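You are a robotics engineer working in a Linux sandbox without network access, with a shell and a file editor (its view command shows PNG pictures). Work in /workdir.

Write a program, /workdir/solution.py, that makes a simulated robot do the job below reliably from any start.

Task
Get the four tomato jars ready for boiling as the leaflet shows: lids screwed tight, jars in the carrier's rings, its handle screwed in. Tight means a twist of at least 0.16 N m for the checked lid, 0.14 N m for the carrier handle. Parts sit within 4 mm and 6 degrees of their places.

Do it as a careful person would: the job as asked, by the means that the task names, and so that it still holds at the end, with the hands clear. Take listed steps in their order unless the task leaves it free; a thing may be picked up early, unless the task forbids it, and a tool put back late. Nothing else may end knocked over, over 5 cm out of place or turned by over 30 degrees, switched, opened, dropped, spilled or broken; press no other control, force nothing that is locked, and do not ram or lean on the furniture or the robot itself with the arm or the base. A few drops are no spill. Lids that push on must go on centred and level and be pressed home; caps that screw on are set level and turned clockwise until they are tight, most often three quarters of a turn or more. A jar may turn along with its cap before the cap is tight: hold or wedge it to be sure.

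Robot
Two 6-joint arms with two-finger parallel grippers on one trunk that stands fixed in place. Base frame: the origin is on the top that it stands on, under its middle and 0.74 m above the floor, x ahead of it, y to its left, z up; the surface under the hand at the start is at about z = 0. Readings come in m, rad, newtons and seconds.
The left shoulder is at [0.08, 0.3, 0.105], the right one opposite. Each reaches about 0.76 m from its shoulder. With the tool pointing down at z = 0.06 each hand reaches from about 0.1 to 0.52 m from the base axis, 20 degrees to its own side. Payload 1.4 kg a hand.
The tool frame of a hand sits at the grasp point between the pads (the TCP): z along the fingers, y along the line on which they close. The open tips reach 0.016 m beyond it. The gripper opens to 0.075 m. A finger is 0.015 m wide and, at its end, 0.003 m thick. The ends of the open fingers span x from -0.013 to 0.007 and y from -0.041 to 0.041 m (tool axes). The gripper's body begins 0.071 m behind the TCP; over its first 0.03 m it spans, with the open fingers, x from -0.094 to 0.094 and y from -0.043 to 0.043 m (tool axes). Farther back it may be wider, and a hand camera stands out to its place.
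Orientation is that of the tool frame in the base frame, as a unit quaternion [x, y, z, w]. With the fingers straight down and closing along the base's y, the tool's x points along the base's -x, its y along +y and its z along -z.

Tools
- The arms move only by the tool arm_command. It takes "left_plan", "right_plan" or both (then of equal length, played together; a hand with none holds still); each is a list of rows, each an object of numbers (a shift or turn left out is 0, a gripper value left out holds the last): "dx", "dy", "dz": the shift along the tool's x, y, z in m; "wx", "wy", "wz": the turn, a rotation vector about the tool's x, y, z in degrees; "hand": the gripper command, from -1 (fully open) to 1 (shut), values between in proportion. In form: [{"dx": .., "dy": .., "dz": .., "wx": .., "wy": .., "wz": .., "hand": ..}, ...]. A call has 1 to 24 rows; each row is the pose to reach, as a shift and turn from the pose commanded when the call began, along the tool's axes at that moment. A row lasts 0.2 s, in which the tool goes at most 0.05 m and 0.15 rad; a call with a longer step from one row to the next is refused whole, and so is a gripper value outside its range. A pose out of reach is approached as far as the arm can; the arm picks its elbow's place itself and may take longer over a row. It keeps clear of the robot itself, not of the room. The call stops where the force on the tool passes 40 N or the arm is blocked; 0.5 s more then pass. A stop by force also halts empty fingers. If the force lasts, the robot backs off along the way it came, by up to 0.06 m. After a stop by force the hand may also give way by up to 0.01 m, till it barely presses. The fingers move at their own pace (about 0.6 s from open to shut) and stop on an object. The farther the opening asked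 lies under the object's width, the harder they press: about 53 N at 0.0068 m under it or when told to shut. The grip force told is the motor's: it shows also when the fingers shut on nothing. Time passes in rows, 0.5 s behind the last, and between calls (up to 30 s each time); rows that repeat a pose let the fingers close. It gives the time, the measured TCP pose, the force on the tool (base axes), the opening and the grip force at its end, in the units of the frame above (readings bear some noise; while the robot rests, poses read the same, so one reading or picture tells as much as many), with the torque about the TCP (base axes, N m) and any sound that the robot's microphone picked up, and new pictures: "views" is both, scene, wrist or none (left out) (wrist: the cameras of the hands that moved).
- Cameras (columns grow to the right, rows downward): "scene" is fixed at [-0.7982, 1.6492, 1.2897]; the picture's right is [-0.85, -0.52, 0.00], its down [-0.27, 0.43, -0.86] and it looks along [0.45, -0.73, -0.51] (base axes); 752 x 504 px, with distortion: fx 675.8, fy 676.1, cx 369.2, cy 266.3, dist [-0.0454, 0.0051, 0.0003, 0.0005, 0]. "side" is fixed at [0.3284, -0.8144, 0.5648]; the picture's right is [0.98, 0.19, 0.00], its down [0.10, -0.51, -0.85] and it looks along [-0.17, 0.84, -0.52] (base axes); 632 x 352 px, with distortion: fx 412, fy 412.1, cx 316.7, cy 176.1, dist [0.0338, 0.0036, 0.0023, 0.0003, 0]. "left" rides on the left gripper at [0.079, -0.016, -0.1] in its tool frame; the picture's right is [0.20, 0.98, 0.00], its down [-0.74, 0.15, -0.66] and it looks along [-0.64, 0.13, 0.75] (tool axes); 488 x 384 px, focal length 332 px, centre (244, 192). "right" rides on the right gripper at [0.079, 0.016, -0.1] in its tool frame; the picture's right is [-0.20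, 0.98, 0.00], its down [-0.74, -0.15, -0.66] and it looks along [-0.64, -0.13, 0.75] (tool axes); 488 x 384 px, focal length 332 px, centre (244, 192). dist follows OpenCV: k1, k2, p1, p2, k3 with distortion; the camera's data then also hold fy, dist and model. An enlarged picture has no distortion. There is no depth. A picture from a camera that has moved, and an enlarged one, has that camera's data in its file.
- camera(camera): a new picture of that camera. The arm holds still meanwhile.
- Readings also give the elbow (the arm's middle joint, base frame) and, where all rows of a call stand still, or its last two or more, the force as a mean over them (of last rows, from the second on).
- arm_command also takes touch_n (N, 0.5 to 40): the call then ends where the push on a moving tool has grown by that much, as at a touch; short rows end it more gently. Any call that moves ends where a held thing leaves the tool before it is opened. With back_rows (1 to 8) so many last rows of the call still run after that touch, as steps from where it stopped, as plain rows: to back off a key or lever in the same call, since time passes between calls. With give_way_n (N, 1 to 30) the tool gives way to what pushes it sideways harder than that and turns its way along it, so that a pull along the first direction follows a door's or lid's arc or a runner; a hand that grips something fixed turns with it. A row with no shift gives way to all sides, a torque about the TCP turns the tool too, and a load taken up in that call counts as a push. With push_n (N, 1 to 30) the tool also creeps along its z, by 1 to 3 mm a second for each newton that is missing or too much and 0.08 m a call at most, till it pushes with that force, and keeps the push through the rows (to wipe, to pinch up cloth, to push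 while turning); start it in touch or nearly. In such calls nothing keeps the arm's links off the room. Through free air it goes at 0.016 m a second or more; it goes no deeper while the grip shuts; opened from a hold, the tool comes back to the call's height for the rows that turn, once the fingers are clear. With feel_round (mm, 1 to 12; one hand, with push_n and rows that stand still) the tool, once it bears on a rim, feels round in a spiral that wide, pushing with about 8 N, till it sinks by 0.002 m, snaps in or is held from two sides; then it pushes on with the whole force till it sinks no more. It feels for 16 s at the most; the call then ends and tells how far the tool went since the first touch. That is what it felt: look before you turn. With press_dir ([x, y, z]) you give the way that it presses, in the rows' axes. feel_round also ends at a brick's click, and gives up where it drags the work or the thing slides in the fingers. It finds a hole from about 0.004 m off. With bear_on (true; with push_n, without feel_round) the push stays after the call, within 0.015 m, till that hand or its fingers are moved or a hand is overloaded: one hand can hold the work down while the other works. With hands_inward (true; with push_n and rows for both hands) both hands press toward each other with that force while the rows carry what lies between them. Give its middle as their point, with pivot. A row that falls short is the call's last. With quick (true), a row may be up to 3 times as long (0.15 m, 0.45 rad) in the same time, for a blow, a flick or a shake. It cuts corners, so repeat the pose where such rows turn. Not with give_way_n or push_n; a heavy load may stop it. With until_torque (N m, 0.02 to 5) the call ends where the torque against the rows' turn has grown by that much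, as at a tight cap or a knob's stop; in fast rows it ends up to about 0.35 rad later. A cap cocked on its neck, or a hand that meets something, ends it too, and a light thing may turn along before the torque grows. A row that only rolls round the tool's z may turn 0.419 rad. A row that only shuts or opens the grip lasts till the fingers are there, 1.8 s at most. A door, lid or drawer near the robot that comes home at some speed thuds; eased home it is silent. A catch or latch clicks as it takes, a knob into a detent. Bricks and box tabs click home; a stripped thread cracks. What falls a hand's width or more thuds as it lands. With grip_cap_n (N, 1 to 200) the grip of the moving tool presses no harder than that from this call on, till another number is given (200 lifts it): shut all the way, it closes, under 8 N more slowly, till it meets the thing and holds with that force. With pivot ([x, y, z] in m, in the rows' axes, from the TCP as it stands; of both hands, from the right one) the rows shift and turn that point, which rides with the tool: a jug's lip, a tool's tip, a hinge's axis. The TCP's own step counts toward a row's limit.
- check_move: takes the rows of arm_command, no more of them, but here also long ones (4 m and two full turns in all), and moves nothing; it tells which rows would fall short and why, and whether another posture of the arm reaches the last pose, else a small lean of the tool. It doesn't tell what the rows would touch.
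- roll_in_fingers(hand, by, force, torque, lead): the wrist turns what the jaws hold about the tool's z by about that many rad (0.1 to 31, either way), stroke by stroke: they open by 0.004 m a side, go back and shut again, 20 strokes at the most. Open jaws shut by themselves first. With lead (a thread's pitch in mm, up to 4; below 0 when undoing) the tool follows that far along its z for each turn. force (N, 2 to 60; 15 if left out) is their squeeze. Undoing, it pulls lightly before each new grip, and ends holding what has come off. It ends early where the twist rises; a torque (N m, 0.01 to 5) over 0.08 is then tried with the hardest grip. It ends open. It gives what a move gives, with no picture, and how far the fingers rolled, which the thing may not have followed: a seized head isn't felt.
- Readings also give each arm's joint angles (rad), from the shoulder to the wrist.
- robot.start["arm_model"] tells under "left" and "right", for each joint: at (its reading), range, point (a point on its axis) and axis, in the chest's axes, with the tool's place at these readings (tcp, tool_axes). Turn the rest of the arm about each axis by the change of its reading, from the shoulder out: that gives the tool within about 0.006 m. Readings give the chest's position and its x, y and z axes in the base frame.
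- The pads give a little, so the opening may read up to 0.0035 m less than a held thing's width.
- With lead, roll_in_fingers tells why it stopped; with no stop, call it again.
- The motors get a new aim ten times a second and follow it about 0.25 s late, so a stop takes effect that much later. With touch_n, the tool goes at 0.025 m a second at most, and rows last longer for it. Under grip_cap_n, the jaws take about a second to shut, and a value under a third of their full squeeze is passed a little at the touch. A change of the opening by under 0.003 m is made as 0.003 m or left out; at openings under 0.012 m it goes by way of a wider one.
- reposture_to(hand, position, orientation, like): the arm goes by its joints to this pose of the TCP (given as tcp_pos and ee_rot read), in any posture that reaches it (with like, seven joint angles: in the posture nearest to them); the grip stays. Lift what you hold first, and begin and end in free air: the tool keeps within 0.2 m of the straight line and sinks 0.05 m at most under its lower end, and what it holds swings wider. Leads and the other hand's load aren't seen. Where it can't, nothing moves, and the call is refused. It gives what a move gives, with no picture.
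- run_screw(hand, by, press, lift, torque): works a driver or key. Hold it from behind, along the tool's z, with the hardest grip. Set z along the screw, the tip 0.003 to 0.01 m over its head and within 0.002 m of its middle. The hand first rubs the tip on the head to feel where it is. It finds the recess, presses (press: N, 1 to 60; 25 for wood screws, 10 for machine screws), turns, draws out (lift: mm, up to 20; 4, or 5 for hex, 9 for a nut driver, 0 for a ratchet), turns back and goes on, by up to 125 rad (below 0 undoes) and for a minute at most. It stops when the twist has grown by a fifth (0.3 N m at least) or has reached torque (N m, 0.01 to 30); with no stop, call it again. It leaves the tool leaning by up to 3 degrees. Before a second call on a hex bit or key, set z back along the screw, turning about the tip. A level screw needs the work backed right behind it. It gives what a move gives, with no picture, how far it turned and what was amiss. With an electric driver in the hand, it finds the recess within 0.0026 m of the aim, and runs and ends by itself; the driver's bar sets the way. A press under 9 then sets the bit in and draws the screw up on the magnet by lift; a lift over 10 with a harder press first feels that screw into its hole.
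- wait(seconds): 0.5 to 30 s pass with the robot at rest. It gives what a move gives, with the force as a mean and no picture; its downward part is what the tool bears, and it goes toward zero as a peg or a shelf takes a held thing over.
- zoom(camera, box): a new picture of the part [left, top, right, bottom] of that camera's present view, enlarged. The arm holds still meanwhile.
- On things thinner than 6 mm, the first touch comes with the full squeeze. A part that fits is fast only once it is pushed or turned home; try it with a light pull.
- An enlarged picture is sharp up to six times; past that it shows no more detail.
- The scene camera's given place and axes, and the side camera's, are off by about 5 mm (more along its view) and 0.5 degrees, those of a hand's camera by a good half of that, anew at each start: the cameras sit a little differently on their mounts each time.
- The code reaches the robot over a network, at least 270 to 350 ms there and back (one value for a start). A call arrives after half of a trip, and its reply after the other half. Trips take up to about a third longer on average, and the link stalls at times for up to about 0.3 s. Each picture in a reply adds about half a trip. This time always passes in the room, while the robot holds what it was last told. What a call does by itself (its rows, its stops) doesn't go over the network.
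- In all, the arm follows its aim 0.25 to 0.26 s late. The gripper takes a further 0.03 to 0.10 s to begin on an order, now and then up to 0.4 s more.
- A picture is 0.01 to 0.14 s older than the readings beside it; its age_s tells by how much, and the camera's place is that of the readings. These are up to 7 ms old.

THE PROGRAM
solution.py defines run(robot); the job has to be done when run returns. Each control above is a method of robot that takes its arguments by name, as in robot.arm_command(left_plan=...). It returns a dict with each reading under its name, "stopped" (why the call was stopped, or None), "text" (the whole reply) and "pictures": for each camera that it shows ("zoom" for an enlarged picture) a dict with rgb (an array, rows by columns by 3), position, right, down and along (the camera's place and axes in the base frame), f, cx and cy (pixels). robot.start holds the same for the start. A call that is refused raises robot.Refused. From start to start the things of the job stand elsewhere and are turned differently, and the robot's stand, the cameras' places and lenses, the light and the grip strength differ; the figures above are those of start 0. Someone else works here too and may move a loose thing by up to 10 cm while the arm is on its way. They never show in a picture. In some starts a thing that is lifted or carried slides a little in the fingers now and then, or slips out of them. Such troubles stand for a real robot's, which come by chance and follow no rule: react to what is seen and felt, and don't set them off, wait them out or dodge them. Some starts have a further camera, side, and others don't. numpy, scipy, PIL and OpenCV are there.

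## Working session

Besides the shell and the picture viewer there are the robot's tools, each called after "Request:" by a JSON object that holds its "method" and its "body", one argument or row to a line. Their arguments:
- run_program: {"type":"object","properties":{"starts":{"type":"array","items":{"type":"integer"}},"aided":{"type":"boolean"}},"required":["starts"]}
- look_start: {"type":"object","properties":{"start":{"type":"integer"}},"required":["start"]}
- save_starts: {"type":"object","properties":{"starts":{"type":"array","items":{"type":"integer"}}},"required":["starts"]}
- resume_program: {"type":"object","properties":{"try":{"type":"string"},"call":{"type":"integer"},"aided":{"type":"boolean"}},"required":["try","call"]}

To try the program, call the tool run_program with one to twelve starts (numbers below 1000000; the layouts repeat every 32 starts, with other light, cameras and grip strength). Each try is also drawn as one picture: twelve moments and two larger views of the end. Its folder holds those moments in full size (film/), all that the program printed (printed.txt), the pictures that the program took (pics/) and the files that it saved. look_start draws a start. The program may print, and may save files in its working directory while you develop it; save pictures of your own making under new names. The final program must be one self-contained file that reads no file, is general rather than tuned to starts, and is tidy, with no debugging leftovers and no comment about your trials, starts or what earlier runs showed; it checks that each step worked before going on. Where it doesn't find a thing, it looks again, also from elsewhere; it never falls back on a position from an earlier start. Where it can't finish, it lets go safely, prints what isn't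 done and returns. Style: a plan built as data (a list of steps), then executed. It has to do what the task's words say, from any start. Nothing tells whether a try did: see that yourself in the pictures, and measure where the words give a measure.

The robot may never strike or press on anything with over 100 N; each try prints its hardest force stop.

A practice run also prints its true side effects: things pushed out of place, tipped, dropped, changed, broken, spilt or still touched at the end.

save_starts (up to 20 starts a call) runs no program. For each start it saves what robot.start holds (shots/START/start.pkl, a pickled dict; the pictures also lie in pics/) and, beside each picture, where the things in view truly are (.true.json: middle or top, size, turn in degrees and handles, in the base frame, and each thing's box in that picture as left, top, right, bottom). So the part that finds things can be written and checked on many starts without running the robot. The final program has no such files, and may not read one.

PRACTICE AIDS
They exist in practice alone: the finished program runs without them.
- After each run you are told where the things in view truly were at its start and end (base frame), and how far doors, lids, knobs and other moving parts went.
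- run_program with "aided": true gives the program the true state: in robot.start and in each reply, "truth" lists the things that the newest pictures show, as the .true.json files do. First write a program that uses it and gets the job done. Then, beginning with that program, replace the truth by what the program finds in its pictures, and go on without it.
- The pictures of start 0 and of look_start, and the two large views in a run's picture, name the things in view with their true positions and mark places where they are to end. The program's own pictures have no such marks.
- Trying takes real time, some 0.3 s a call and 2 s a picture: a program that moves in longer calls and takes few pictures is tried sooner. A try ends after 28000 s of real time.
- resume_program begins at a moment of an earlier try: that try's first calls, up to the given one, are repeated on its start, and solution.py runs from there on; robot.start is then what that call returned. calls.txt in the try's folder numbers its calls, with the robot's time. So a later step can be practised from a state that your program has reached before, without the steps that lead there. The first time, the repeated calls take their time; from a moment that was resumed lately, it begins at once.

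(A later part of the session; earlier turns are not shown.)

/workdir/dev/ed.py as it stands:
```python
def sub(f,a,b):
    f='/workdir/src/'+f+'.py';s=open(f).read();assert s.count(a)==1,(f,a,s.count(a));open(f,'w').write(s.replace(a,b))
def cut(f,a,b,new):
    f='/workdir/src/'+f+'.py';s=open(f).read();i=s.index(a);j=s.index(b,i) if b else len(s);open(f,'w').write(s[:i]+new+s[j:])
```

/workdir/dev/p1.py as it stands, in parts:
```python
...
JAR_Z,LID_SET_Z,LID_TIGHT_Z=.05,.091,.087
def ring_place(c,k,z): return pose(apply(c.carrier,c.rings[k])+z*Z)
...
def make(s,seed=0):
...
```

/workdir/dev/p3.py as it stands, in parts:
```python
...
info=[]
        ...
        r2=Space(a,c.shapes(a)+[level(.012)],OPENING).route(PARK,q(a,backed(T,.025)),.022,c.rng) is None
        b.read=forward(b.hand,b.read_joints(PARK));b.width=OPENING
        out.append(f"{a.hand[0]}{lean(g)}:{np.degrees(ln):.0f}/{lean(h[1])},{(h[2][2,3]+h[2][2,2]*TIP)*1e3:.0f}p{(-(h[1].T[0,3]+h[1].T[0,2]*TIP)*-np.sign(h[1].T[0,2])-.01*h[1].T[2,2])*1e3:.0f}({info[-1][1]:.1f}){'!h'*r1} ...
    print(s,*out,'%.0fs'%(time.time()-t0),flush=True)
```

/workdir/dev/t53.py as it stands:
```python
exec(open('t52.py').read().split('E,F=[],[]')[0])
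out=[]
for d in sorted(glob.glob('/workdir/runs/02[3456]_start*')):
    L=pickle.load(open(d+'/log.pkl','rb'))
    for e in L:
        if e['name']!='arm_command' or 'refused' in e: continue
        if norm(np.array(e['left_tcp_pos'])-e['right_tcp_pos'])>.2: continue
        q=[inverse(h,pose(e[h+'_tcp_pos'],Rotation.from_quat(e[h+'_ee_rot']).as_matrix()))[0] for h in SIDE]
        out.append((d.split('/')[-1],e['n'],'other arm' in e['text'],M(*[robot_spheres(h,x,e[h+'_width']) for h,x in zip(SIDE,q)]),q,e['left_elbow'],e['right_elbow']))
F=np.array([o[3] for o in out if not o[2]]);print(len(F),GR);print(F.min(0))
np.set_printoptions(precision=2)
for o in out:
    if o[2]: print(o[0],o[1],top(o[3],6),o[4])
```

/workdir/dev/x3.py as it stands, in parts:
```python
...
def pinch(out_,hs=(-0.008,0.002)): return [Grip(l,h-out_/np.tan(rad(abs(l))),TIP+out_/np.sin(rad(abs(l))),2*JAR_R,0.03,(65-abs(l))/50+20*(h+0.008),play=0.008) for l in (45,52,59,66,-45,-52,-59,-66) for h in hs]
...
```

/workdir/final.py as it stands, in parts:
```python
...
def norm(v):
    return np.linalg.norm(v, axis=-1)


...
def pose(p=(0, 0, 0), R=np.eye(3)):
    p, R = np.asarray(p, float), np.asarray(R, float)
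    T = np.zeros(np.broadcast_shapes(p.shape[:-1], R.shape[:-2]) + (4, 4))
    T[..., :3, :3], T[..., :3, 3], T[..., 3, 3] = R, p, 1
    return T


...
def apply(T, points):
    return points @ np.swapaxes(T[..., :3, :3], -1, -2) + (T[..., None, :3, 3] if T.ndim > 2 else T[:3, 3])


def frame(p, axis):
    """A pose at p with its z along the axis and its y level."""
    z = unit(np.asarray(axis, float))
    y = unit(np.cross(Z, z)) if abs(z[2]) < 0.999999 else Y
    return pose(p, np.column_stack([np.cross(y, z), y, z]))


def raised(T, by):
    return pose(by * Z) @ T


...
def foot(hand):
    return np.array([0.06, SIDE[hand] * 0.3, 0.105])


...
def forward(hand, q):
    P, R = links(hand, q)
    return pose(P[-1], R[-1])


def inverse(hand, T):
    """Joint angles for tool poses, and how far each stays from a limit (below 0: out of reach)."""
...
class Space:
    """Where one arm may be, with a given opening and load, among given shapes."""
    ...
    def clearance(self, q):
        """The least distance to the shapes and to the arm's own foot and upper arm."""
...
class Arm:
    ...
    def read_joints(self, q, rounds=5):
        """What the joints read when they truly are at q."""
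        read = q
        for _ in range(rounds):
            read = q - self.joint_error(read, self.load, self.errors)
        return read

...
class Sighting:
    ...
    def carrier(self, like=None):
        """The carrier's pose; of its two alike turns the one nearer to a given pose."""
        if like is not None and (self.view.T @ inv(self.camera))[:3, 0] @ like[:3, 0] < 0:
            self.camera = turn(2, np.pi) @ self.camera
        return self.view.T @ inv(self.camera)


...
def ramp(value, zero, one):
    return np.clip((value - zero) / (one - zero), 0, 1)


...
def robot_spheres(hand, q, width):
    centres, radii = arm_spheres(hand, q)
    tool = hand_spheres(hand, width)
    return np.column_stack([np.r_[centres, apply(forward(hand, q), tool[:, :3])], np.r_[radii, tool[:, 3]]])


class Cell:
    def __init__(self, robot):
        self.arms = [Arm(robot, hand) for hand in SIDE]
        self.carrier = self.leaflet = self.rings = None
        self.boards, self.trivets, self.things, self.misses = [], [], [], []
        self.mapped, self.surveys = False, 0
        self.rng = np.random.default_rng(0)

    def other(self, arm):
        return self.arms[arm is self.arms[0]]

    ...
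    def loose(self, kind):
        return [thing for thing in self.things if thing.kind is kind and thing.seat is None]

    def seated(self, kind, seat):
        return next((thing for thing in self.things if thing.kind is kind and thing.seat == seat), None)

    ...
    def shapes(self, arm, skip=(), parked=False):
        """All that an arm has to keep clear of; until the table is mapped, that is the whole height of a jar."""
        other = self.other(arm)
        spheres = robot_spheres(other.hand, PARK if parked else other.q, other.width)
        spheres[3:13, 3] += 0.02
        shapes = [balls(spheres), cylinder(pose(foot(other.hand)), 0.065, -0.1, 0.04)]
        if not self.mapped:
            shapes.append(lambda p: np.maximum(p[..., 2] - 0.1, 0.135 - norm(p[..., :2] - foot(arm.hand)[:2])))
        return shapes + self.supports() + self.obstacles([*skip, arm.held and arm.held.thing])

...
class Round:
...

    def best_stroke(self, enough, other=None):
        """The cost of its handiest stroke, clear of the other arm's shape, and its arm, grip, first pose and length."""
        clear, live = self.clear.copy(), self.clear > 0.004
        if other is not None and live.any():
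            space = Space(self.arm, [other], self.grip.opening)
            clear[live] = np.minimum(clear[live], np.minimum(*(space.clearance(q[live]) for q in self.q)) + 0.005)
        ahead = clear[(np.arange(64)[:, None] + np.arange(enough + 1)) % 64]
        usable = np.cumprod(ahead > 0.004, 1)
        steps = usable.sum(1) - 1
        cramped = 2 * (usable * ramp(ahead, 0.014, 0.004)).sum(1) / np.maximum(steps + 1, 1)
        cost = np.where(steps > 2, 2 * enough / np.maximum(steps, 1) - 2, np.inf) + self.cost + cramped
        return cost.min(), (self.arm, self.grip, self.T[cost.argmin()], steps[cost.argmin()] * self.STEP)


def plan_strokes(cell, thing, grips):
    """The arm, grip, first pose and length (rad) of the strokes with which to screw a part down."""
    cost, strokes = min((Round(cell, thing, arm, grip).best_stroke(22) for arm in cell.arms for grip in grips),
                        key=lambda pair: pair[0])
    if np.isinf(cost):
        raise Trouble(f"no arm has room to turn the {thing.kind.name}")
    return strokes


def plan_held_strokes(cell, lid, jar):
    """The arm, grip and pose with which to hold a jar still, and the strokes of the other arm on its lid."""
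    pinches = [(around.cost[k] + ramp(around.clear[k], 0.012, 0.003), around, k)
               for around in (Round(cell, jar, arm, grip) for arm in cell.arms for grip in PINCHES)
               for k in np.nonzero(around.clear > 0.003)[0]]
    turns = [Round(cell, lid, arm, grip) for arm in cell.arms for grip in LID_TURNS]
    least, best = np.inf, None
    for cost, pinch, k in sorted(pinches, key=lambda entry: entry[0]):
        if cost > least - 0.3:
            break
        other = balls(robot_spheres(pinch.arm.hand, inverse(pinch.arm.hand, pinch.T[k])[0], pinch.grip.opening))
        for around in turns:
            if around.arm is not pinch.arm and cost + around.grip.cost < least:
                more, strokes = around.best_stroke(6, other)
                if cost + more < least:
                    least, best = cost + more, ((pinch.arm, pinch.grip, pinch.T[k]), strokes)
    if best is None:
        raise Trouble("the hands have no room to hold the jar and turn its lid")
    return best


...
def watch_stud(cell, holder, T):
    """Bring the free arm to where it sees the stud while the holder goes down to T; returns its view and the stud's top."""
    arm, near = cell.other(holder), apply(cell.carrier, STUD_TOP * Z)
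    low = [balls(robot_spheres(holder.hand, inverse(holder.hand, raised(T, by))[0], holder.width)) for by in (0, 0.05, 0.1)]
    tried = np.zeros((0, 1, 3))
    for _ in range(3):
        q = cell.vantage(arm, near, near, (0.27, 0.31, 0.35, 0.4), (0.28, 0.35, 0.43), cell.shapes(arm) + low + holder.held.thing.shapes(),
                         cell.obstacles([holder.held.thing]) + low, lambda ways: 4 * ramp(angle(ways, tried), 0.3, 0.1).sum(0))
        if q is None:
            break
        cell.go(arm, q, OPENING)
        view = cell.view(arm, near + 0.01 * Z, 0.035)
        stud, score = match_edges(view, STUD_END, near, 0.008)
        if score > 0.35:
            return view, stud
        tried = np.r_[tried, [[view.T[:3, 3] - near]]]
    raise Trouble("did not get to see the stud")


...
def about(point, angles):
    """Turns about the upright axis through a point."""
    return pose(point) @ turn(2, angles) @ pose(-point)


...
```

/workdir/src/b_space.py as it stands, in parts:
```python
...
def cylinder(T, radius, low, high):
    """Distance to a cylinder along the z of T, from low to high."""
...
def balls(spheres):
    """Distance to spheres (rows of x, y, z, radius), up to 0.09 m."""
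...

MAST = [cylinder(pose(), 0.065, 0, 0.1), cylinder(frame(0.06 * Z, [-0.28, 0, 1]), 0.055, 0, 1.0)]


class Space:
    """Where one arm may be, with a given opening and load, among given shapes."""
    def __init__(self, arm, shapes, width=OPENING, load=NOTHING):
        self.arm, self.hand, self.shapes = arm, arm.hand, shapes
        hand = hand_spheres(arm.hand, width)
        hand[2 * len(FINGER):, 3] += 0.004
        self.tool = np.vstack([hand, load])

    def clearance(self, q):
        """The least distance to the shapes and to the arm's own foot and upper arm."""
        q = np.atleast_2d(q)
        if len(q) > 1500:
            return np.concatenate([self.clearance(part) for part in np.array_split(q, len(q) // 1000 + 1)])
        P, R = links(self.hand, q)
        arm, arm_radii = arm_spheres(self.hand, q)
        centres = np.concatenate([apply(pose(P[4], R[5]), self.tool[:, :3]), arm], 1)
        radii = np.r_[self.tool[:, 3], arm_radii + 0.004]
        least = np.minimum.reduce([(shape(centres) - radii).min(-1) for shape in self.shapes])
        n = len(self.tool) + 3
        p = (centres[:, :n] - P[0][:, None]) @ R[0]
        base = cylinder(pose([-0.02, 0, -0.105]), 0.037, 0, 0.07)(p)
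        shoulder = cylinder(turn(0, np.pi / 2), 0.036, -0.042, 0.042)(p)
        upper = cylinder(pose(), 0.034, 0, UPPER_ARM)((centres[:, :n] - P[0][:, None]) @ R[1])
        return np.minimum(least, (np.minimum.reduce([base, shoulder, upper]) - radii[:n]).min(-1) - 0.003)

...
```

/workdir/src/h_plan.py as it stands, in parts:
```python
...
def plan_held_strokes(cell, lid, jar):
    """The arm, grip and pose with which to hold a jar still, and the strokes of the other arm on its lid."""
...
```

```bash
cd /workdir/dev && cat t55.py; echo -----; cat t54.py; echo ----; cat t51.py; echo ----; cat p1.py; grep -h "^X" ../runs/033_start19/notes.txt | head -40
```

```text
import io,contextlib as cl
with cl.redirect_stdout(io.StringIO()): exec(open('t53.py').read())
np.set_printoptions(precision=0)
S=[]
for f in glob.glob('/workdir/runs/02[789]*/probe.pkl'):
    for o in pickle.load(open(f,'rb')):
        if 'qo' not in o: continue
        m=re.search(r'\(row (\d+): ([^;]*); short by ([\d.]+) m and ([\d.]+) rad',o['text']);h=o['hand']
        if not m and 'every' not in o['text']: continue
        k=int(m[1])-1 if m else len(o['qs'])
        S+=[('free',h,q,o['qor']) for q in o['qs'][max(k-1,0):k]]
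        if m and 'other arm' in m[2] and k>9:
            S.pop();a,b=o['qs'][k-1:k+1];S.append(('EDGE',h,b+(a-b)*min(float(m[3])/norm((forward(h,a)-forward(h,b))[:3,3]),1),o['qor']))
for o in out:
    if o[1] not in(850,361): S+=[('EDGE*' if o[2] else 'free*','left',*o[4]),('EDGE*' if o[2] else 'free*','right',*o[4][::-1])]
seen=[]
for tag,h,q,qo in S:
    m=M(robot_spheres(h,q,.07),robot_spheres(OTHER[h],qo,.06))
    if m[0,3:6].min()<52 and not any(np.abs(q-x).max()<.1 for x in seen):
        seen.append(q);P,R=links(h,q);Po,Ro=links(OTHER[h],qo);w=P[3]+R[3]@[-.055,0,0]
        print(tag,h[0],m[0,3:6],'min %.0f'%m.min(),'w3 in fa',(w-Po[1])@Ro[2]*1e3,'in ua',(w-Po[1])@Ro[1]*1e3,'elbow in link3',(Po[1]-P[3])@R[3]*1e3)
-----
import io,contextlib as cl
with cl.redirect_stdout(io.StringIO()): exec(open('t52.py').read())
print(GR);print('mover cam',F.min(0)[11]);print('other cam',F.min(0)[:,11]);print('n other cam<10',(F[:,:,11].min(1)<10).sum(),(F[:,:,11].min(1)<-10).sum(),'mover',(F[:,11].min(1)<10).sum())
with cl.redirect_stdout(io.StringIO()): exec(open('t53.py').read())
np.set_printoptions(precision=0)
for o in out:
    if o[2] and o[1] in(399,405,775,850,361):
        T=[forward(h,x) for h,x in zip(SIDE,o[4])];print(o[0],o[1],top(o[3],16));print('   left tcp in right tool',apply(inv(T[1]),T[0][:3,3])*1e3,'left cam',apply(inv(T[1])@T[0],np.array([.087,-.017,-.109]))*1e3)
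----
import sys;sys.path[:0]=["/workdir/src"]
from devrun import *
# clearances between the hands during two-hand calls, true and as read
def load(run,n):
    st=[]
    for f in glob.glob(f'/workdir/runs/{run}/state_*.pkl'): st.append((float(f.split('state_')[1][:-4]),f))
    L=pickle.load(open(f'/workdir/runs/{run}/log.pkl','rb'))
    f=max(s for s in st if s[0]<=L[n]['time_s'])[1];cell=U(open(f,'rb')).load()[0];return cell,L
names=['w3','w2a','w2b','el']+['fa']*4+['ua']*5+['tip' if z>-.02 else 'fin' for z in FINGER[:,1]]*2+['palm']*12+['mot']*3+['side','cam']+['br']*3
if __name__=='__main__':
  for a in sys.argv[1:]:
    run,ns=a.split(':');ns=eval('np.r_[%s]'%ns.replace('-',':'));cell,L=load(run.replace('_','_start'),ns[0])
    for n in ns:
        if 'left_tcp_pos' not in L[n]: continue
        for arm in cell.arms: arm.take_readings(L[n])
        o=[]
        for f in (lambda a:a.q,lambda a:inverse(a.hand,a.read)[0]):
            A,B=[robot_spheres(a.hand,f(a),a.width) for a in cell.arms];D=norm(A[:,None,:3]-B[:,:3])-A[:,None,3]-B[:,3];i,j=np.unravel_index(D.argmin(),D.shape);o.append('%.1f %s-%s'%(D.min()*1e3,names[i],names[j]))
        for arm in cell.arms:
            A=robot_spheres(arm.hand,arm.q,arm.width);d=[(cylinder(pose(x['centre']),*(JAR if 'jar' in x['name'] else LID).body[0])(A[:,:3])-A[:,3]) for x in L[n]['truth'] if x['name'].endswith(('jar','lid')) and norm((arm.T[:3,3]-x['centre'])[:2])>.04]
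            d=np.min(d,0);o.append('%s jars %.1f %s'%(arm.hand[0],d.min()*1e3,names[d.argmin()]))
        print(run,n,*o,sep=' | ')
----
"""offline: plan all moves for the 32 layouts"""
import sys,json,pickle,time;sys.path[:0]=['/workdir/src']
from j_main import *
np.set_printoptions(precision=2,suppress=True,linewidth=190)
class R: pass
JAR_Z,LID_SET_Z,LID_TIGHT_Z=.05,.091,.087
def ring_place(c,k,z): return pose(apply(c.carrier,c.rings[k])+z*Z)
STAT=[];_route=Space.route
def route(s,a,b,*k):
    t=time.time();w=_route(s,a,b,*k);r=np.array([0.4,0.4,0.35,0.25,0.2,0.1])
    if w and len(w)>2: STAT.append((time.time()-t,len(w),(np.abs(np.diff(w,axis=0))@r).sum()-np.abs(a-b)@r))
    return w
Space.route=route
import atexit;atexit.register(lambda:STAT and print('routes',len(STAT),'mean',np.mean(STAT,0),'max',np.max(STAT,0)))
def make(s,seed=0):
    r=R();r.start=pickle.load(open(f'/workdir/shots/{s}/start.pkl','rb'));c=Cell(r);rng=np.random.default_rng(s+100*seed)
    th=json.load(open(f'/workdir/shots/{s}/pics/000_scene.true.json'))['things'];n=lambda k:[t for t in th if t['name']==k]
    flat=lambda t,d=0:pose([*t['centre'][:2],0],rot(2,rad(t['yaw']+d)))
    c.carrier=flat(n('jar carrier')[0]);lf=n('preserves leaflet');c.leaflet=pose([lf[0]['centre'][0]-.094,lf[0]['centre'][1],0]) if lf else pose([.5,.127,0])
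    c.boards=[flat(t,90) for t in n('jar board')+n('lid board')];c.trivets=[pose([t['centre'][0]-.09,t['centre'][1],0]) for t in n('trivet base')];c.mapped=True
    for k,name in ((LID,'checked lid'),(JAR,'tomato jar'),(HANDLE,'carrier handle')):
        for t in sorted(n(name),key=lambda t:t['tilt']):
            best=None
            for i in range(30):
                T=pose(t['centre'])@turn(2,rad(t['yaw']-90) if k is JAR and seed==0 else rng.uniform(0,6.28))@turn(1,rad(t['tilt']));P=apply(T,k.spheres[:,:3]);d=min((sh(P)-k.spheres[:,3]).min() for sh in c.obstacles()+c.supports()+[cylinder(pose(foot(h)),.04,-.2,0) for h in SIDE])
                if best is None or d>best[0]: best=d,T
                if d>-.002: break
            c.things.append(Thing(k,best[1]))
    for a in c.arms: a.read=forward(a.hand,a.read_joints(PARK))
    c.rings=RINGS[np.argsort(-norm(apply(c.carrier,RINGS)-foot('left')))];return c
def move(c,t,goal,rise,log):
    for i in range(5):
        cost,arm,g,pl=first_move(c,t,goal[None],rise)
        if np.isinf(cost): log.append('NOPLAN%s'%t.at);return
        log[-1]+=f"{arm.hand[0]}{np.degrees(np.arctan2(g.T[0,2],-g.T[2,2])):.0f}{'' if pl is None else '^' if pl[2,2]>.8 else '_'}"+(f'({cost:.1f})' if pl is None and cost>1.6 else '')
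        A=best_hold(c,arm,t,t.T[None],g)[1];q=lambda T:inverse(arm.hand,T)[0]
        if Space(arm,c.shapes(arm)+[level(.012)]).route(PARK,q(backed(A,g.back)),.022,c.rng) is None: log[-1]+='!r0'
        arm.held=Held(t,g);P=goal if pl is None else pl;r=rise if pl is None else LIFT;B=best_hold(c,arm,t,P[None],g,r)[1];arm.width=g.width
        if Space(arm,c.shapes(arm)+[level(.012)],g.width,g.carrying(t.kind)).route(q(room_above(c,arm,A,LIFT)),q(room_above(c,arm,B,r)),.022,c.rng) is None: log[-1]+='!r1'
        arm.held=None;arm.width=OPENING;t.T=P
        if pl is None: return
def strokes(c,t,G):
    try: a,g,T,l=plan_strokes(c,t,G);return f"/{a.hand[0]}{np.degrees(np.arctan2(g.T[0,2],-g.T[2,2])):.0f}:{np.degrees(l):.0f}"
    except Trouble: return '/NONE'
if __name__=='__main__':
  for s in eval(sys.argv[1]):
    c=make(s,int(sys.argv[2]));log=[];t0=time.time()
    for kind,z in ((JAR,JAR_Z),(LID,LID_SET_Z)):
        for k in range(4):
            g=ring_place(c,k,z);t=choose(c,kind,g);log.append('');move(c,t,g,LIFT,log);t.T=g;t.seat=k
            if kind is LID: t.T=ring_place(c,k,LID_TIGHT_Z);log[-1]+=strokes(c,t,LID_TURNS)
        log.append('|')
    t=c.loose(HANDLE)[0];g=pose(c.carrier[:3,3]+HANDLE_SET_Z*Z);log.append('');move(c,t,g,.095,log);t.T=g;t.seat=STUD;log[-1]+=strokes(c,t,KNOB_TURNS)
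    print(s,' '.join(log),'%.0fs'%(time.time()-t0),flush=True)
X est z seated 91.48653927989359
X | A |  0, 0 z104 t1 j0 r104.0 F2 | -1,-1 z92 t3 j3 r90.5 F12 |  [-0.0016, -0.0044, 0.0005] | 18s
X | B |  1, 0 z104 t1 j1 r103.7 F-4 |  1, 0 z99 t1 j1 r98.9 F-1 |  0, 0 z91 t0 j0 r90.2 F0 | 8s
X | A |  0, 1 z104 t1 j1 r104.2 F-2 | -1, 1 z91 t2 j2 r90.5 F5 |  [-0.0032, 0.0043, 0.0003] | 19s
X | B | -1, 1 z105 t1 j1 r105.2 F-5 |  0, 1 z100 t1 j1 r99.5 F-2 |  0, 0 z91 t1 j1 r90.4 F-0 | 8s
X | A |  0, 0 z104 t1 j1 r104.3 F-2 | -1, 1 z92 t2 j2 r90.7 F3 |  [-0.0032, 0.0043, 0.0005] | 19s
X | B |  0, 1 z105 t1 j1 r104.7 F-1 |  0, 1 z100 t1 j1 r99.8 F-1 |  1, 1 z91 t1 j1 r90.3 F-2 | 8s
X | A |  1, 0 z104 t1 j1 r104.5 F-3 |  0,-2 z92 t4 j4 r90.8 F8 |  [-0.0006, -0.0043, 0.0007] | 19s
X | B |  2,-1 z105 t4 j4 r105.0 F-4 |  2,-1 z101 t4 j4 r101.1 F-1 |  0, 0 z91 t0 j0 r90.0 F-2 | 8s
X | A |  0,-1 z104 t1 j1 r103.7 F-1 |  0,-2 z92 t3 j3 r90.7 F6 |  [0.002, -0.0034, 0.0007] | 19s
X | B |  0, 0 z104 t1 j1 r104.7 F-2 |  1, 0 z99 t1 j1 r99.0 F-4 |  0, 0 z91 t1 j1 r90.4 F-1 | 8s
X | A |  1, 0 z104 t0 j0 r104.3 F-1 |  0, 0 z91 t1 j1 r90.1 F7 |  [0.0026, -0.0038, 0.0004] | 19s
X | B | -1, 1 z104 t2 j2 r104.1 F-5 | -1, 1 z100 t2 j2 r100.2 F-1 | -1, 0 z91 t0 j0 r90.0 F-3 | 8s
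X | A |  0, 0 z104 t0 j0 r104.4 F-1 | -2,-1 z92 t3 j3 r90.7 F7 |  [-0.0045, -0.001, 0.001] | 19s
X | B |  0, 0 z105 t1 j1 r104.8 F-4 |  0, 0 z100 t1 j1 r100.0 F-0 |  0, 0 z91 t0 j0 r90.3 F-4 | 8s
X | A |  0, 0 z105 t0 j0 r104.4 F-1 | -1, 1 z91 t2 j2 r90.3 F3 |  [-0.0029, 0.0043, 0.0004] | 19s
X | B |  0, 0 z105 t1 j1 r104.5 F-5 | -1, 0 z100 t1 j1 r99.2 F-1 | -1, 0 z91 t1 j1 r90.4 F-2 | 8s
X | A |  0, 0 z104 t1 j1 r104.2 F-1 |  0, 1 z91 t2 j1 r89.9 F2 |  [-0.0025, 0.0047, 0.0005] | 19s
X | B |  0,-1 z105 t0 j0 r104.5 F-6 |  1,-1 z100 t1 j1 r99.2 F-2 |  0, 0 z91 t0 j0 r89.9 F-2 | 8s
X | A |  0, 1 z105 t1 j1 r104.4 F-2 | -1, 2 z92 t3 j3 r90.8 F4 |  [-0.0032, 0.0034, 0.0007] | 19s
X | B | -1, 1 z104 t2 j2 r104.2 F-1 | -2, 2 z100 t2 j2 r99.4 F-1 | -1, 1 z92 t3 j3 r91.0 F-2 | 8s
X | A | -1, 1 z104 t2 j2 r103.9 F-5 |  1, 0 z91 t1 j1 r90.2 F6 |  [0.0028, -0.0006, -0.0004] | 19s
X | B | -1, 1 z106 t2 j2 r105.0 F-5 | -1, 1 z101 t2 j2 r100.2 F0 |  0, 1 z91 t1 j1 r90.2 F-0 | 8s
X | A |  0, 1 z105 t1 j1 r104.8 F-5 | -1, 2 z92 t3 j3 r90.6 F4 |  [-0.0028, 0.0034, 0.0008] | 19s
X | B | -1, 0 z105 t1 j1 r104.5 F-6 | -1, 0 z101 t1 j1 r100.3 F-0 | -1, 1 z91 t1 j1 r90.7 F-2 | 8s
X | A |  0, 1 z105 t1 j1 r105.0 F-6 |  1, 0 z91 t2 j2 r90.2 F4 |  [0.0033, -0.0004, 0.0001] | 19s
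X | B | -2, 1 z104 t2 j2 r104.2 F-4 | -2, 1 z100 t2 j2 r99.8 F-1 | -1, 1 z91 t2 j2 r90.7 F-1 | 8s
X | A | -1, 1 z104 t2 j2 r103.8 F-1 |  1, 1 z92 t3 j3 r90.4 F4 |  [0.0035, 0.0007, 0.0002] | 18s
X | B | -1, 0 z106 t1 j1 r105.4 F-5 | -1, 1 z101 t1 j1 r100.1 F0 |  0, 0 z91 t0 j0 r90.1 F-1 | 8s
X | A |  0, 1 z104 t1 j1 r104.0 F-3 | -1,-1 z91 t2 j2 r90.1 F9 |  [-0.0018, -0.0036, 0.0005] | 19s
X | B |  0, 1 z105 t1 j1 r104.5 F-4 |  0, 1 z100 t1 j1 r100.0 F-1 |  0, 0 z91 t1 j0 r90.0 F-3 | 8s
```

```bash
cd /workdir/dev && python3 lt.py 026 | sed 's/.*||/||/' | head -50; grep -h "stroke" ../runs/026_start5/notes.txt | tail -8
```

```text
|| 270(19!-0.04 j2) 270(1!-0.13 j0)
|| 270(20!-0.17 j0) 271(1!-0.09 j0)
|| 270(18!-0.02 j0) 270(1!-0.05 j0)
|| 270(19!-0.01 j0) 269(0!0.00 j1)
|| 270(19!-0.08 j1) 271(2!0.03 j0)
|| 283(20!-0.06 j1) 283(1!-0.10 j0)
|| 270(19!-0.07 j1) 270(1!-0.01 j0)
|| 270(18!-0.14 j0) 270(4!0.02 j0)
|| 270(17!-0.10 j0) 270(0!-0.01 j0)
|| 261(7!-0.22 j-1) 261(2!-0.02 j1)
|| 270(14!-0.02 j1) 270(1!-0.19 j0)
|| 284(19!-0.07 j1) 284(1!-0.08 j0)
|| 270(17!-0.07 j1) 269(1!-0.01 j1)
|| 284(16!-0.16 j-1) 283(1!0.01 j1)
|| 269(16!-0.06 j0) 269(0!-0.09 j0)
|| 284(19!0.04 j1) 284(2!-0.13 j0)
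|| 269(17!-0.09 j1) 269(1!-0.06 j0)
|| 269(18!-0.04 j0) 270(1!-0.11 j0)
|| 270(16!-0.12 j0) 270(1!-0.15 j0)
|| 269(19!-0.03 j1) 270(1!-0.04 j0)
|| 284(18!-0.04 j0) 284(0!-0.03 j0)
|| 270(15!-0.10 j1) 270(0!-0.04 j0)
|| 270(16!-0.01 j1) 270(0!-0.04 j0)
|| 271(16!-0.05 j0) 271(1!0.02 j1)
|| 264(10!-0.04 j0) 268(3!-0.13 j0)
|| 270(18!0.02 j0) 270(0!0.01 j0)
|| 285(18!-0.06 j0) 285(1!0.04 j0)
1602.8 c755 v153 stroke l[351.3 119.2 140.1] F[2.2 0.6 9.9] M0.06 w30.4 g54 122 None
1618.1 c762 v153 stroke l[351.3 119.3 142. ] F[ 3.7 -2.2 12.2] M0.08 w30.4 g49 123 None
1633.5 c769 v153 stroke l[351.3 118.8 140.4] F[0.9 1.8 6. ] M0.10 w30.7 g51 123 None
1648.8 c776 v153 stroke l[351.1 118.8 139.7] F[ 1.6  1.2 10.1] M0.08 w30.7 g55 123 None
1663.5 c782 v153 stroke l[351.3 119.  140.1] F[ 4.5 -2.1 12.8] M0.08 w30.7 g55 123 None
1678.6 c788 v153 stroke l[350.8 119.5 140.2] F[-2.9  4.3  6.3] M0.07 w30.4 g54 123 None
1693.5 c794 v153 stroke l[347.8 117.7 141.5] F[-0.4  0.6  0.8] M0.02 w30.4 g49 81 stopped in row 16 (left hand): the torque grew by the amount
1703.6 c800 v153 stroke l[348.4 111.1 142.7] F[ 2.  -2.   2.7] M-0.04 w30.4 g50 1 stopped in row 3 (left hand): the torque grew by the amount 
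```

```bash
cd /workdir/dev && cat > /tmp/e1.py <<'EOF'
import sys;sys.path.insert(0,'/workdir/dev')
from ed import *
# 1 foot guard
sub('b_space','''MAST = [cylinder(pose(), 0.065, 0, 0.1), cylinder(frame(0.06 * Z, [-0.28, 0, 1]), 0.055, 0, 1.0)]
''','''MAST = [cylinder(pose(), 0.065, 0, 0.1), cylinder(frame(0.06 * Z, [-0.28, 0, 1]), 0.055, 0, 1.0)]
# Going by its readings, the robot keeps its hands out of these spheres round the arms' feet.
GUARDS = np.array([(0.06, s * 0.3 + y, z, r) for s in (1, -1) for y, z, r in [(-0.07, 0.02, 0.055), (0.07, 0.02, 0.055), (0, 0.1, 0.061)]])
''')
sub('b_space','''        self.tool = np.vstack([hand, load])
''','''        self.bare, self.tool = hand, np.vstack([hand, load])
''')
sub('b_space','''        n = len(self.tool) + 3
''','''        near = norm(P[4][:, None] - GUARDS[:, :3]).min(1) < 0.22
        if near.any():
            read = apply(forward(self.hand, self.arm.read_joints(q[near], 1)), self.bare[:, :3])
            gaps = np.minimum.reduce([norm(read - guard[:3]) - guard[3] for guard in GUARDS]) - self.bare[:, 3]
            least[near] = np.minimum(least[near], gaps.min(1))
        n = len(self.tool) + 3
''')
# 2 other arm
sub('g_cell','''class Cell:
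''','''def robot_shape(hand, q, width, spare=0.01):
    """What the other arm has to keep clear of; the robot itself asks for more room round the elbow."""
    spheres = robot_spheres(hand, q, width)
    spheres[3:13, 3] += [0.05] + 9 * [spare]
    return balls(spheres)


class Cell:
''')
sub('g_cell','''        spheres = robot_spheres(other.hand, PARK if parked else other.q, other.width)
        spheres[3:13, 3] += 0.02
        shapes = [balls(spheres), cylinder(pose(foot(other.hand)), 0.065, -0.1, 0.04)]
''','''        shapes = [robot_shape(other.hand, PARK if parked else other.q, other.width, 0.02), cylinder(pose(foot(other.hand)), 0.065, -0.1, 0.04)]
''')
sub('i_skill','low = [balls(robot_spheres(holder.hand, inverse(holder.hand, raised(T, by))[0], holder.width)) for by in (0, 0.05, 0.1)]',
 'low = [robot_shape(holder.hand, inverse(holder.hand, raised(T, by))[0], holder.width) for by in (0, 0.05, 0.1)]')
EOF
python3 /tmp/e1.py; grep -n "def balls" -A 10 ../src/b_space.py; grep -h "Trying\|TROUBLE" ../runs/026_*/notes.txt | cut -c1-200 | head -60
```

```text
56:def balls(spheres):
57-    """Distance to spheres (rows of x, y, z, radius), up to 0.09 m."""
58-    sizes = np.ceil(spheres[:, 3] / 0.017)
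59-    trees = [(cKDTree(spheres[sizes == size, :3]), np.r_[spheres[sizes == size, 3], 0]) for size in np.unique(sizes)]
60-
61-    def distance(points):
62-        nearest = [(tree.query(points, distance_upper_bound=0.13), radii) for tree, radii in trees]
63-        return np.minimum(np.minimum.reduce([gap - radii[k] for (gap, k), radii in nearest]), 0.09)
64-    return distance
65-
66-
 747.6 c366 v104 TROUBLE set lid 2 on its jar the lid does not sit in its place
1099.8 c546 v181 TROUBLE set lid 2 on its jar the lid does not sit in its place
1409.1 c702 v252 TROUBLE set lid 2 on its jar the lid is no longer where it was
1759.9 c885 v329 TROUBLE set lid 2 on its jar the lid does not sit in its place
2057.7 c1033 v396 TROUBLE set lid 2 on its jar did not find a loose lid
2331.1 c1175 v461 TROUBLE set lid 2 on its jar did not find a loose lid
2548.0 c1282 v510 TROUBLE find the parts again found no free way for the left arm
2548.0 c1282 v510 TROUBLE set lid 2 on its jar did not find a loose lid
 528.8 c225 v80 TROUBLE stand jar 4 in its ring the jar is no longer where it was
 687.8 c296 v111 TROUBLE stand jar 4 in its ring the jar is no longer where it was
 849.2 c367 v142 TROUBLE stand jar 4 in its ring the jar is no longer where it was
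1073.8 c447 v177 TROUBLE stand jar 4 in its ring the jar is no longer where it was
1294.2 c526 v212 TROUBLE stand jar 4 in its ring the jar is no longer where it was
1506.7 c603 v246 TROUBLE stand jar 4 in its ring the jar is no longer where it was
1722.8 c682 v281 TROUBLE stand jar 4 in its ring the jar is no longer where it was
 850.9 c406 v103 TROUBLE tighten lid 2 the fingers met something on their way to the lid
1324.7 c638 v155 TROUBLE set lid 4 on its jar the lid does not sit in its place
1324.7 c639 v155 TROUBLE clear the right hand a move was refused: -1.0026666666666668 is not a number from -1 to 1
1603.3 c781 v220 TROUBLE set lid 4 on its jar did not find a loose lid
1905.1 c929 v288 TROUBLE set lid 4 on its jar did not find a loose lid
1905.1 c930 v288 TROUBLE clear the right hand a move was refused: -1.0026666666666668 is not a number from -1 to 1
2197.3 c1072 v352 TROUBLE set lid 4 on its jar did not find a loose lid
2482.1 c1216 v418 TROUBLE set lid 4 on its jar did not find a loose lid
2798.4 c1367 v485 TROUBLE set lid 4 on its jar did not find a loose lid
2993.1 c1466 v529 TROUBLE find the parts again found no free way for the left arm
2993.1 c1466 v529 TROUBLE set lid 4 on its jar did not find a loose lid
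3328.4 c1616 v597 TROUBLE clear the right hand a move was refused: -1.0026666666666668 is not a number from -1 to 1
 390.6 c151 v57 TROUBLE stand jar 2 in its ring the jar was stopped on its way down
1618.0 c780 v151 TROUBLE tighten lid 1 the fingers met something on their way to the lid
1852.9 c892 v187 TROUBLE set lid 2 on its jar the lid is no longer where it was
 723.0 c344 v98 TROUBLE set lid 2 on its jar the fingers met something on their way to the lid
 868.6 c412 v127 TROUBLE set lid 2 on its jar the fingers met something on their way to the lid
1022.5 c482 v156 TROUBLE set lid 2 on its jar the fingers met something on their way to the lid
1298.9 c615 v192 TROUBLE tighten lid 2 the fingers met something on their way to the lid
1547.9 c740 v229 TROUBLE set lid 3 on its jar the lid does not sit in its place
1547.9 c741 v229 TROUBLE clear the right hand a move was refused: -1.0026666666666668 is not a number from -1 to 1
2053.4 c989 v314 TROUBLE set lid 4 on its jar did not find a loose lid
2053.4 c990 v314 TROUBLE clear the left hand a move was refused: -1.0026666666666668 is not a number from -1 to 1
2342.6 c1136 v381 TROUBLE set lid 4 on its jar did not find a loose lid
2592.7 c1263 v439 TROUBLE find the parts again found no free way for the right arm
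2592.7 c1263 v439 TROUBLE set lid 4 on its jar did not find a loose lid
2913.2 c1410 v507 TROUBLE set lid 4 on its jar did not find a loose lid
3130.6 c1518 v556 TROUBLE find the parts again found no free way for the left arm
3130.6 c1518 v556 TROUBLE set lid 4 on its jar did not find a loose lid
3385.2 c1632 v608 TROUBLE find the parts again found no free way for the left arm
3385.2 c1632 v608 TROUBLE set lid 4 on its jar did not find a loose lid
3731.3 c1791 v680 TROUBLE set lid 4 on its jar did not find a loose lid
3731.3 c1792 v680 TROUBLE clear the left hand a move was refused: -1.0026666666666668 is not a number from -1 to 1
 319.4 c126 v51 TROUBLE stand jar 1 in its ring the jar was stopped on its way down
1558.3 c676 v193 TROUBLE set lid 3 on its jar the lid is no longer where it was
 534.4 c249 v82 TROUBLE stand jar 4 in its ring the jar did not come to rest where it should
 549.7 c260 v83 TROUBLE put the jar down the jar did not come to rest where it should
 561.6 c268 v84 TROUBLE put the jar down the jar did not come to rest where it should
 574.1 c277 v85 TROUBLE put the jar down the jar did not come to rest where it should
 903.5 c442 v158 TROUBLE stand jar 4 in its ring did not find a loose jar
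1134.7 c563 v213 TROUBLE find the parts again found no free way for the left arm
1171.9 c566 v214 TROUBLE stand jar 4 in its ring did not find a loose jar
1509.2 c735 v292 TROUBLE stand jar 4 in its ring did not find a loose jar
1831.2 c899 v366 TROUBLE stand jar 4 in its ring did not find a loose jar
2016.9 c999 v412 TROUBLE find the parts again found no place from which to see the lid
```

```bash
cd /workdir/dev && cat > /tmp/e2.py <<'EOF'
import sys;sys.path.insert(0,'/workdir/dev')
from ed import *
sub('b_space','distance_upper_bound=0.13)','distance_upper_bound=0.09 + radii.max())')
# 3 two hands
cut('h_plan','    def best_stroke','\n\ndef plan_strokes','''    def best_stroke(self, enough, other=None):
        """The cost of its handiest stroke, clear of the other arm's shape, and its arm, grip, first pose and length."""
        clear = self.clear.copy()
        for q, width in zip(self.q + self.q[:1], (self.grip.opening, self.grip.opening, self.grip.width - 0.002)):
            live = clear > 0.004
            if other is not None and live.any():
                clear[live] = np.minimum(clear[live], Space(self.arm, [other], width).clearance(q[live]) + 0.004)
        steps = np.arange(enough + 1)
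        least = np.minimum.accumulate(clear[(np.arange(64)[:, None] + steps) % 64], 1)
        cost = 2 * enough / np.maximum(steps, 1) - 2 + 1.5 * ramp(least, 0.014, 0.004) + 8 * ramp(least, 0.008, 0.004) ** 2
        cost = np.where((least > 0.004) & (steps > 1), cost + self.cost[:, None], np.inf)
        first, steps = np.unravel_index(cost.argmin(), cost.shape)
        return cost.min(), (self.arm, self.grip, self.T[first], steps * self.STEP)
''')
sub('h_plan','other = balls(robot_spheres(pinch.arm.hand, inverse(pinch.arm.hand, pinch.T[k])[0], pinch.grip.opening))',
 'other = robot_shape(pinch.arm.hand, inverse(pinch.arm.hand, pinch.T[k])[0], pinch.grip.width - 0.002)')
EOF
python3 /tmp/e2.py; cat > /tmp/e3.py <<'EOF'
s=open('/workdir/dev/p3.py').read()
s=s.replace('''        b.read=forward(b.hand,b.read_joints(PARK));b.width=OPENING
''','''        B=robot_spheres(b.hand,q(b,h[2]),.054);dd=[]
        for an in np.linspace(0,-ln,8):
          for w in (.052,g.opening):
            A=robot_spheres(a.hand,q(a,about(l.at,an)@T),w);dd.append((norm(A[:,None,:3]-B[:,:3])-A[:,None,3]-B[:,3]).min())
        b.read=forward(b.hand,b.read_joints(PARK));b.width=OPENING
''').replace("({info[-1][1]:.1f})","({info[-1][1]:.1f})d{min(dd)*1e3:.1f}")
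open('/workdir/dev/p3.py','w').write(s)
EOF
python3 /tmp/e3.py; (timeout 560 python3 p3.py "[3,7,8,0,1,2,4,5,6,9,10,11,12,13,14,15]" > /tmp/a.txt 2>&1 &  timeout 560 python3 p3.py "[16,19,20,29,17,18,21,22,23,24,25,26,27,28,30,31]" > /tmp/b.txt 2>&1; wait); cat /tmp/a.txt /tmp/b.txt
```

```text
3 l52:17/-45,45p8(8.1)d3.7 r38:34/-59,55p8(2.3)d5.1 l0:34/-59,55p8(1.0)d6.3 r38:34/-59,55p8(2.4)d5.1 34s
7 l45:28/-52,54p8(3.1)d3.1 l52:34/-52,54p8(2.7)d6.8 r52:22/-45,54p0(10.1)d4.7 r0:34/-59,55p8(1.0)d6.3 35s
8 l52:17/-45,45p8(8.1)d3.7 r52:34/-52,54p8(2.8)d6.8 l0:34/-59,55p8(1.0)d6.3 r52:34/-52,54p8(2.6)d6.8 32s
0 l45:28/-52,54p8(3.1)d3.1 r38:34/-59,55p8(1.9)d5.1 r0:34/-59,55p8(1.0)d6.3 l0:34/-59,55p8(1.0)d6.3 26s
1 l38:17/-52,54p8(5.1)d4.1 r52:34/-52,54p8(2.6)d6.8 l0:34/-59,55p8(1.0)d6.3 r52:34/-52,54p8(2.7)d6.8 32s
2 l52:17/-45,54p8(5.5)d4.6 r52:34/-52,54p8(2.9)d6.8 r0:34/-59,55p8(1.0)d6.3 l0:34/-59,55p8(1.0)d6.3 32s
[ 1.57  0.72  1.52  1.06  2.59 -1.39] [0.28] [0.06 0.11 0.13] [array([12.31]), array([11.17])]
4 l-15:28/-52,45p8(2.4)d7.0 r45:34/-59,55p8(2.7)d10.4 l0:34/-59,55p8(1.0)d6.3!h r52:34/-52,54p8(2.7)d6.8 37s
5 l52:34/-52,54p8(3.2)d6.8 l45:34/-52,54p8(3.2)d3.1 r38:34/-59,55p8(2.4)d5.1 r45:34/-59,55p8(1.8)d10.4 44s
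6 l38:28/-52,45p8(3.3)d4.2 r0:34/-59,55p8(1.1)d6.3 r38:34/-59,55p8(2.4)d5.1 l0:34/-59,55p8(1.0)d6.3 33s
9 l38:28/-52,45p8(3.3)d4.2 r52:34/-52,54p8(2.7)d6.8 r0:34/-59,55p8(1.1)d6.3 l0:34/-59,55p8(1.0)d6.3 28s
10 l52:34/-52,54p8(2.7)d6.8 r0:34/-59,55p8(1.0)d6.3 r38:28/-52,45p8(3.3)d4.2 l0:34/-59,55p8(1.0)d6.3 25s
11 l38:28/-52,45p8(3.3)d4.2 r52:34/-52,54p8(2.6)d6.8 l0:34/-59,55p8(1.0)d6.3 l0:34/-59,55p8(1.1)d6.3 28s
12 l38:28/-52,45p8(3.3)d4.2 r38:28/-52,45p8(3.3)d4.2 l0:34/-59,55p8(1.0)d6.3 r52:34/-52,54p8(2.7)d6.8 31s
13 l-15:28/-52,45p8(2.4)d7.0 r52:34/-52,54p8(2.6)d6.8 l0:34/-59,55p8(1.0)d6.3 l0:34/-59,55p8(1.6)d6.3 30s
14 l38:28/-52,45p8(3.3)d4.2 r38:34/-59,55p8(2.8)d5.1 r0:34/-59,55p8(1.0)d6.3 l0:34/-59,55p8(1.0)d6.3 33s
[ 1.62  0.79  1.41  1.2   2.58 -1.28] [0.29] [0.04 0.12 0.13] [array([6.6]), array([6.6])]
15 l-15:22/-52,45p8(3.1)d7.5 r-8:34/-59,55p8(1.6)d5.8 r52:34/-52,54p8(2.8)d6.8 l0:34/-59,55p8(1.8)d6.3!h 50s
routes 67 mean [0.27 3.19 0.12] max [2.67 5.   0.49]
16 l-15:17/-45,45p4(7.0)d6.0 r52:28/-52,54p8(3.0)d6.8 l0:34/-59,55p8(1.0)d6.3 l-15:28/-52,45p8(2.2)d7.5 26s
[-0.05 -0.49  2.81  0.76  0.66  1.65] [0.24] [ 0.18 -0.31  0.14] [array([7.32]), array([10.1])]
19 l52:17/-38,45p4(9.0)d2.4 r0:34/-66,68p7(1.6)d5.4 l45:34/-52,45p8(2.8)d7.3!h r-15:34/-52,45p8(1.8)d7.5 47s
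20 l45:34/-52,45p8(2.9)d7.3 l52:34/-52,54p8(2.6)d6.8 r0:34/-66,68p7(1.4)d5.4 r45:11/66,57p-3(16.2)d2.9 50s
29 l-15:22/-52,45p8(3.1)d7.5 l45:11/66,57p-3(16.2)d2.9 r45:34/-59,55p8(1.9)d10.4 r45:34/-59,55p8(1.8)d10.4 54s
[ 1.61  0.72  1.51  0.97  2.6  -1.5 ] [0.27] [ 0.04 -0.12  0.13] [array([9.48]), array([9.48])]
17 l52:34/-52,54p8(2.8)d6.8 r0:34/-59,55p8(1.3)d6.3!h r0:28/-66,68p7(1.5)d6.2 r-15:34/-59,55p8(1.6)d6.9 40s
18 l0:28/-66,68p7(1.5)d6.2 l0:34/-59,55p8(1.4)d6.3 r52:34/-52,54p8(2.6)d6.8 r45:34/-59,55p8(2.2)d10.4 27s
21 l38:17/-52,54p8(5.4)d4.1 r52:34/-52,54p8(2.7)d6.8 r0:34/-59,55p8(1.0)d6.3 l0:34/-59,55p8(1.0)d6.3 44s
22 l0:34/-66,68p7(1.5)d5.4 l-15:34/-52,45p8(1.9)d7.5 r38:28/-52,45p8(3.3)d4.2 r-15:22/-52,45p-0(8.7)d11.7 50s
23 l52:28/-52,54p8(4.4)d6.8 r52:34/-52,54p8(2.8)d6.8 r0:34/-59,55p8(1.0)d6.3 l0:34/-59,55p8(1.0)d6.3 33s
[-0.49  0.14  2.49  1.25  0.78  0.65] [0.28] [0.22 0.38 0.13] [array([10.96]), array([11.17])]
24 l-8:28/-59,55p8(1.6)d6.1 r38:34/-59,55p8(2.6)d5.1 l45:11/66,57p-3(16.2)d2.9 r45:34/-59,55p8(2.0)d10.4!h 54s
[ 1.64  0.69  1.51  1.04  2.48 -1.46] [0.4] [0.03 0.11 0.14] [array([5.61]), array([5.61])]
25 l45:34/-52,45p8(2.7)d7.4 r45:34/-59,55p8(2.0)d10.4 l-8:34/-52,45p8(2.0)d7.6!h r45:34/-52,45p8(2.7)d7.4 49s
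[-0.01 -0.08  2.62  0.77  0.55  1.37] [0.28] [0.23 0.3  0.13] [array([9.45]), array([11.17])]
26 l-15:22/-45,45p8(4.4)d3.4 l-15:34/-52,45p8(1.8)d7.5 r38:34/-59,55p8(2.6)d5.1 r45:34/-59,55p8(2.2)d10.4!h 51s
```

```bash
cd /workdir/dev && cat > p7.py <<'EOF'
from p1 import *
import h_plan,b_space,g_cell
def lean(g): return f"{np.degrees(np.arctan2(g.T[0,2],-g.T[2,2])):.0f}"
info=[]
h_plan.trace=lambda *w:info.append(w)
G0=b_space.GUARDS.copy();rs=h_plan.robot_shape
def setup(s,kk):
    c=make(s,0)
    for k,j in enumerate(c.loose(JAR)): j.T=ring_place(c,k,JAR_Z);j.seat=k
    for k,l in enumerate(sorted(c.loose(LID),key=lambda t:norm(t.at-c.carrier[:3,3]))):
        l.T=ring_place(c,k,LID_TIGHT_Z);l.seat=k
        if k==kk: return c,l
if __name__=='__main__':
  for s,kk in eval(sys.argv[1]):
    c,l=setup(s,kk);print(s,kk,'carrier',c.carrier[:2,3],'lid',l.at,'leaflet',c.leaflet[:2,3],'loose',[(t.kind.name,t.at[:2]) for t in c.things if t.seat is None and norm(t.at-l.at)<.25])
    for guard,elbow in ((1,1),(0,1),(1,0)):
        b_space.GUARDS=G0+(0 if guard else np.array([0,0,-1,0]));h_plan.robot_shape=rs if elbow else lambda *a:balls(robot_spheres(*a))
        try: h,(a,g,T,ln)=plan_held_strokes(c,l,c.seated(JAR,kk))
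        except Trouble: print('NONE');continue
        print('  ',guard,elbow,f"{a.hand[0]}{lean(g)}:{np.degrees(ln):.0f}/{lean(h[1])},{(h[2][2,3]+h[2][2,2]*TIP)*1e3:.0f}({info[-1][1]:.1f})",'npinch',info[-1][2],'pinch z',h[2][:3,2],'turn z',T[:3,2],flush=True)
EOF
(python3 p7.py "[(20,3),(29,1),(24,2),(22,3)]" > /tmp/a.txt 2>&1 & python3 p7.py "[(7,2),(19,0),(3,0),(16,0)]" > /tmp/b.txt 2>&1; wait); cat /tmp/a.txt /tmp/b.txt
```

```text
20 3 carrier [ 0.24 -0.1 ] lid [ 0.19 -0.06  0.09] leaflet [ 0.5 -0.1] loose []
   1 1 r45:11/66,57(16.2) npinch 326 pinch z [ 0.   -0.91 -0.41] turn z [-0.07  0.7  -0.71]
   0 1 r45:11/66,57(16.2) npinch 326 pinch z [ 0.   -0.91 -0.41] turn z [-0.07  0.7  -0.71]
   1 0 r45:11/66,57(16.2) npinch 326 pinch z [ 0.   -0.91 -0.41] turn z [-0.07  0.7  -0.71]
29 1 carrier [0.24 0.1 ] lid [0.2  0.05 0.09] leaflet [0.5 0.1] loose []
   1 1 l45:11/66,57(16.2) npinch 345 pinch z [ 0.27  0.87 -0.41] turn z [-0.14 -0.69 -0.71]
   0 1 l45:11/66,57(16.2) npinch 345 pinch z [ 0.27  0.87 -0.41] turn z [-0.14 -0.69 -0.71]
   1 0 l45:11/66,57(16.2) npinch 345 pinch z [ 0.27  0.87 -0.41] turn z [-0.14 -0.69 -0.71]
24 2 carrier [0.24 0.15] lid [0.2  0.1  0.09] leaflet [0.5  0.13] loose []
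   1 1 l45:11/66,57(16.2) npinch 368 pinch z [ 0.09  0.91 -0.41] turn z [ 0.   -0.71 -0.71]
   0 1 r38:22/-52,54(9.8) npinch 371 pinch z [ 0.75 -0.23 -0.62] turn z [-0.54  0.29 -0.79]
   1 0 l45:11/66,57(16.2) npinch 368 pinch z [ 0.09  0.91 -0.41] turn z [ 0.   -0.71 -0.71]
22 3 carrier [0.26 0.03] lid [0.21 0.06 0.09] leaflet [0.5  0.01] loose []
   1 1 r-15:22/-52,45(8.7) npinch 346 pinch z [-0.08 -0.78 -0.62] turn z [ 0.25  0.05 -0.97]
   0 1 r-15:22/-52,45(8.7) npinch 449 pinch z [-0.08 -0.78 -0.62] turn z [ 0.25  0.05 -0.97]
   1 0 r-15:22/-52,45(8.7) npinch 346 pinch z [-0.08 -0.78 -0.62] turn z [ 0.25  0.05 -0.97]
7 2 carrier [ 0.32 -0.14] lid [ 0.37 -0.11  0.09] leaflet [ 0.45 -0.12] loose []
   1 1 r52:22/-45,54(10.1) npinch 246 pinch z [-0.21 -0.68 -0.71] turn z [-0.    0.79 -0.62]
   0 1 r52:22/-45,54(10.1) npinch 246 pinch z [-0.21 -0.68 -0.71] turn z [-0.    0.79 -0.62]
   1 0 r52:22/-45,54(10.1) npinch 246 pinch z [-0.21 -0.68 -0.71] turn z [-0.    0.79 -0.62]
19 0 carrier [ 0.25 -0.09] lid [ 0.28 -0.14  0.09] leaflet [ 0.49 -0.07] loose [('handle', array([ 0.31, -0.3 ]))]
   1 1 l52:17/-38,45(9.0) npinch 484 pinch z [-0.44  0.44 -0.79] turn z [ 0.77 -0.15 -0.62]
   0 1 l52:17/-38,45(9.0) npinch 484 pinch z [-0.44  0.44 -0.79] turn z [ 0.77 -0.15 -0.62]
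   1 0 l52:22/-38,45(8.6) npinch 484 pinch z [-0.44  0.44 -0.79] turn z [ 0.78 -0.08 -0.62]
3 0 carrier [0.34 0.13] lid [0.38 0.09 0.09] leaflet [0.49 0.1 ] loose [('handle', array([ 0.4 , -0.02]))]
   1 1 l52:17/-45,45(8.1) npinch 269 pinch z [-0.27  0.65 -0.71] turn z [ 0.78  0.08 -0.62]
   0 1 l52:17/-45,45(8.1) npinch 269 pinch z [-0.27  0.65 -0.71] turn z [ 0.78  0.08 -0.62]
   1 0 l52:17/-45,45(8.1) npinch 269 pinch z [-0.27  0.65 -0.71] turn z [ 0.78  0.08 -0.62]
16 0 carrier [0.38 0.14] lid [0.42 0.09 0.09] leaflet [0.5  0.13] loose [('lid', array([ 0.27, -0.01]))]
   1 1 l-15:17/-45,45(7.0) npinch 288 pinch z [-0.21  0.68 -0.71] turn z [-0.05 -0.25 -0.97]
   0 1 l-15:17/-45,45(7.0) npinch 288 pinch z [-0.21  0.68 -0.71] turn z [-0.05 -0.25 -0.97]
   1 0 l-15:17/-45,45(7.0) npinch 288 pinch z [-0.21  0.68 -0.71] turn z [-0.05 -0.25 -0.97]
```

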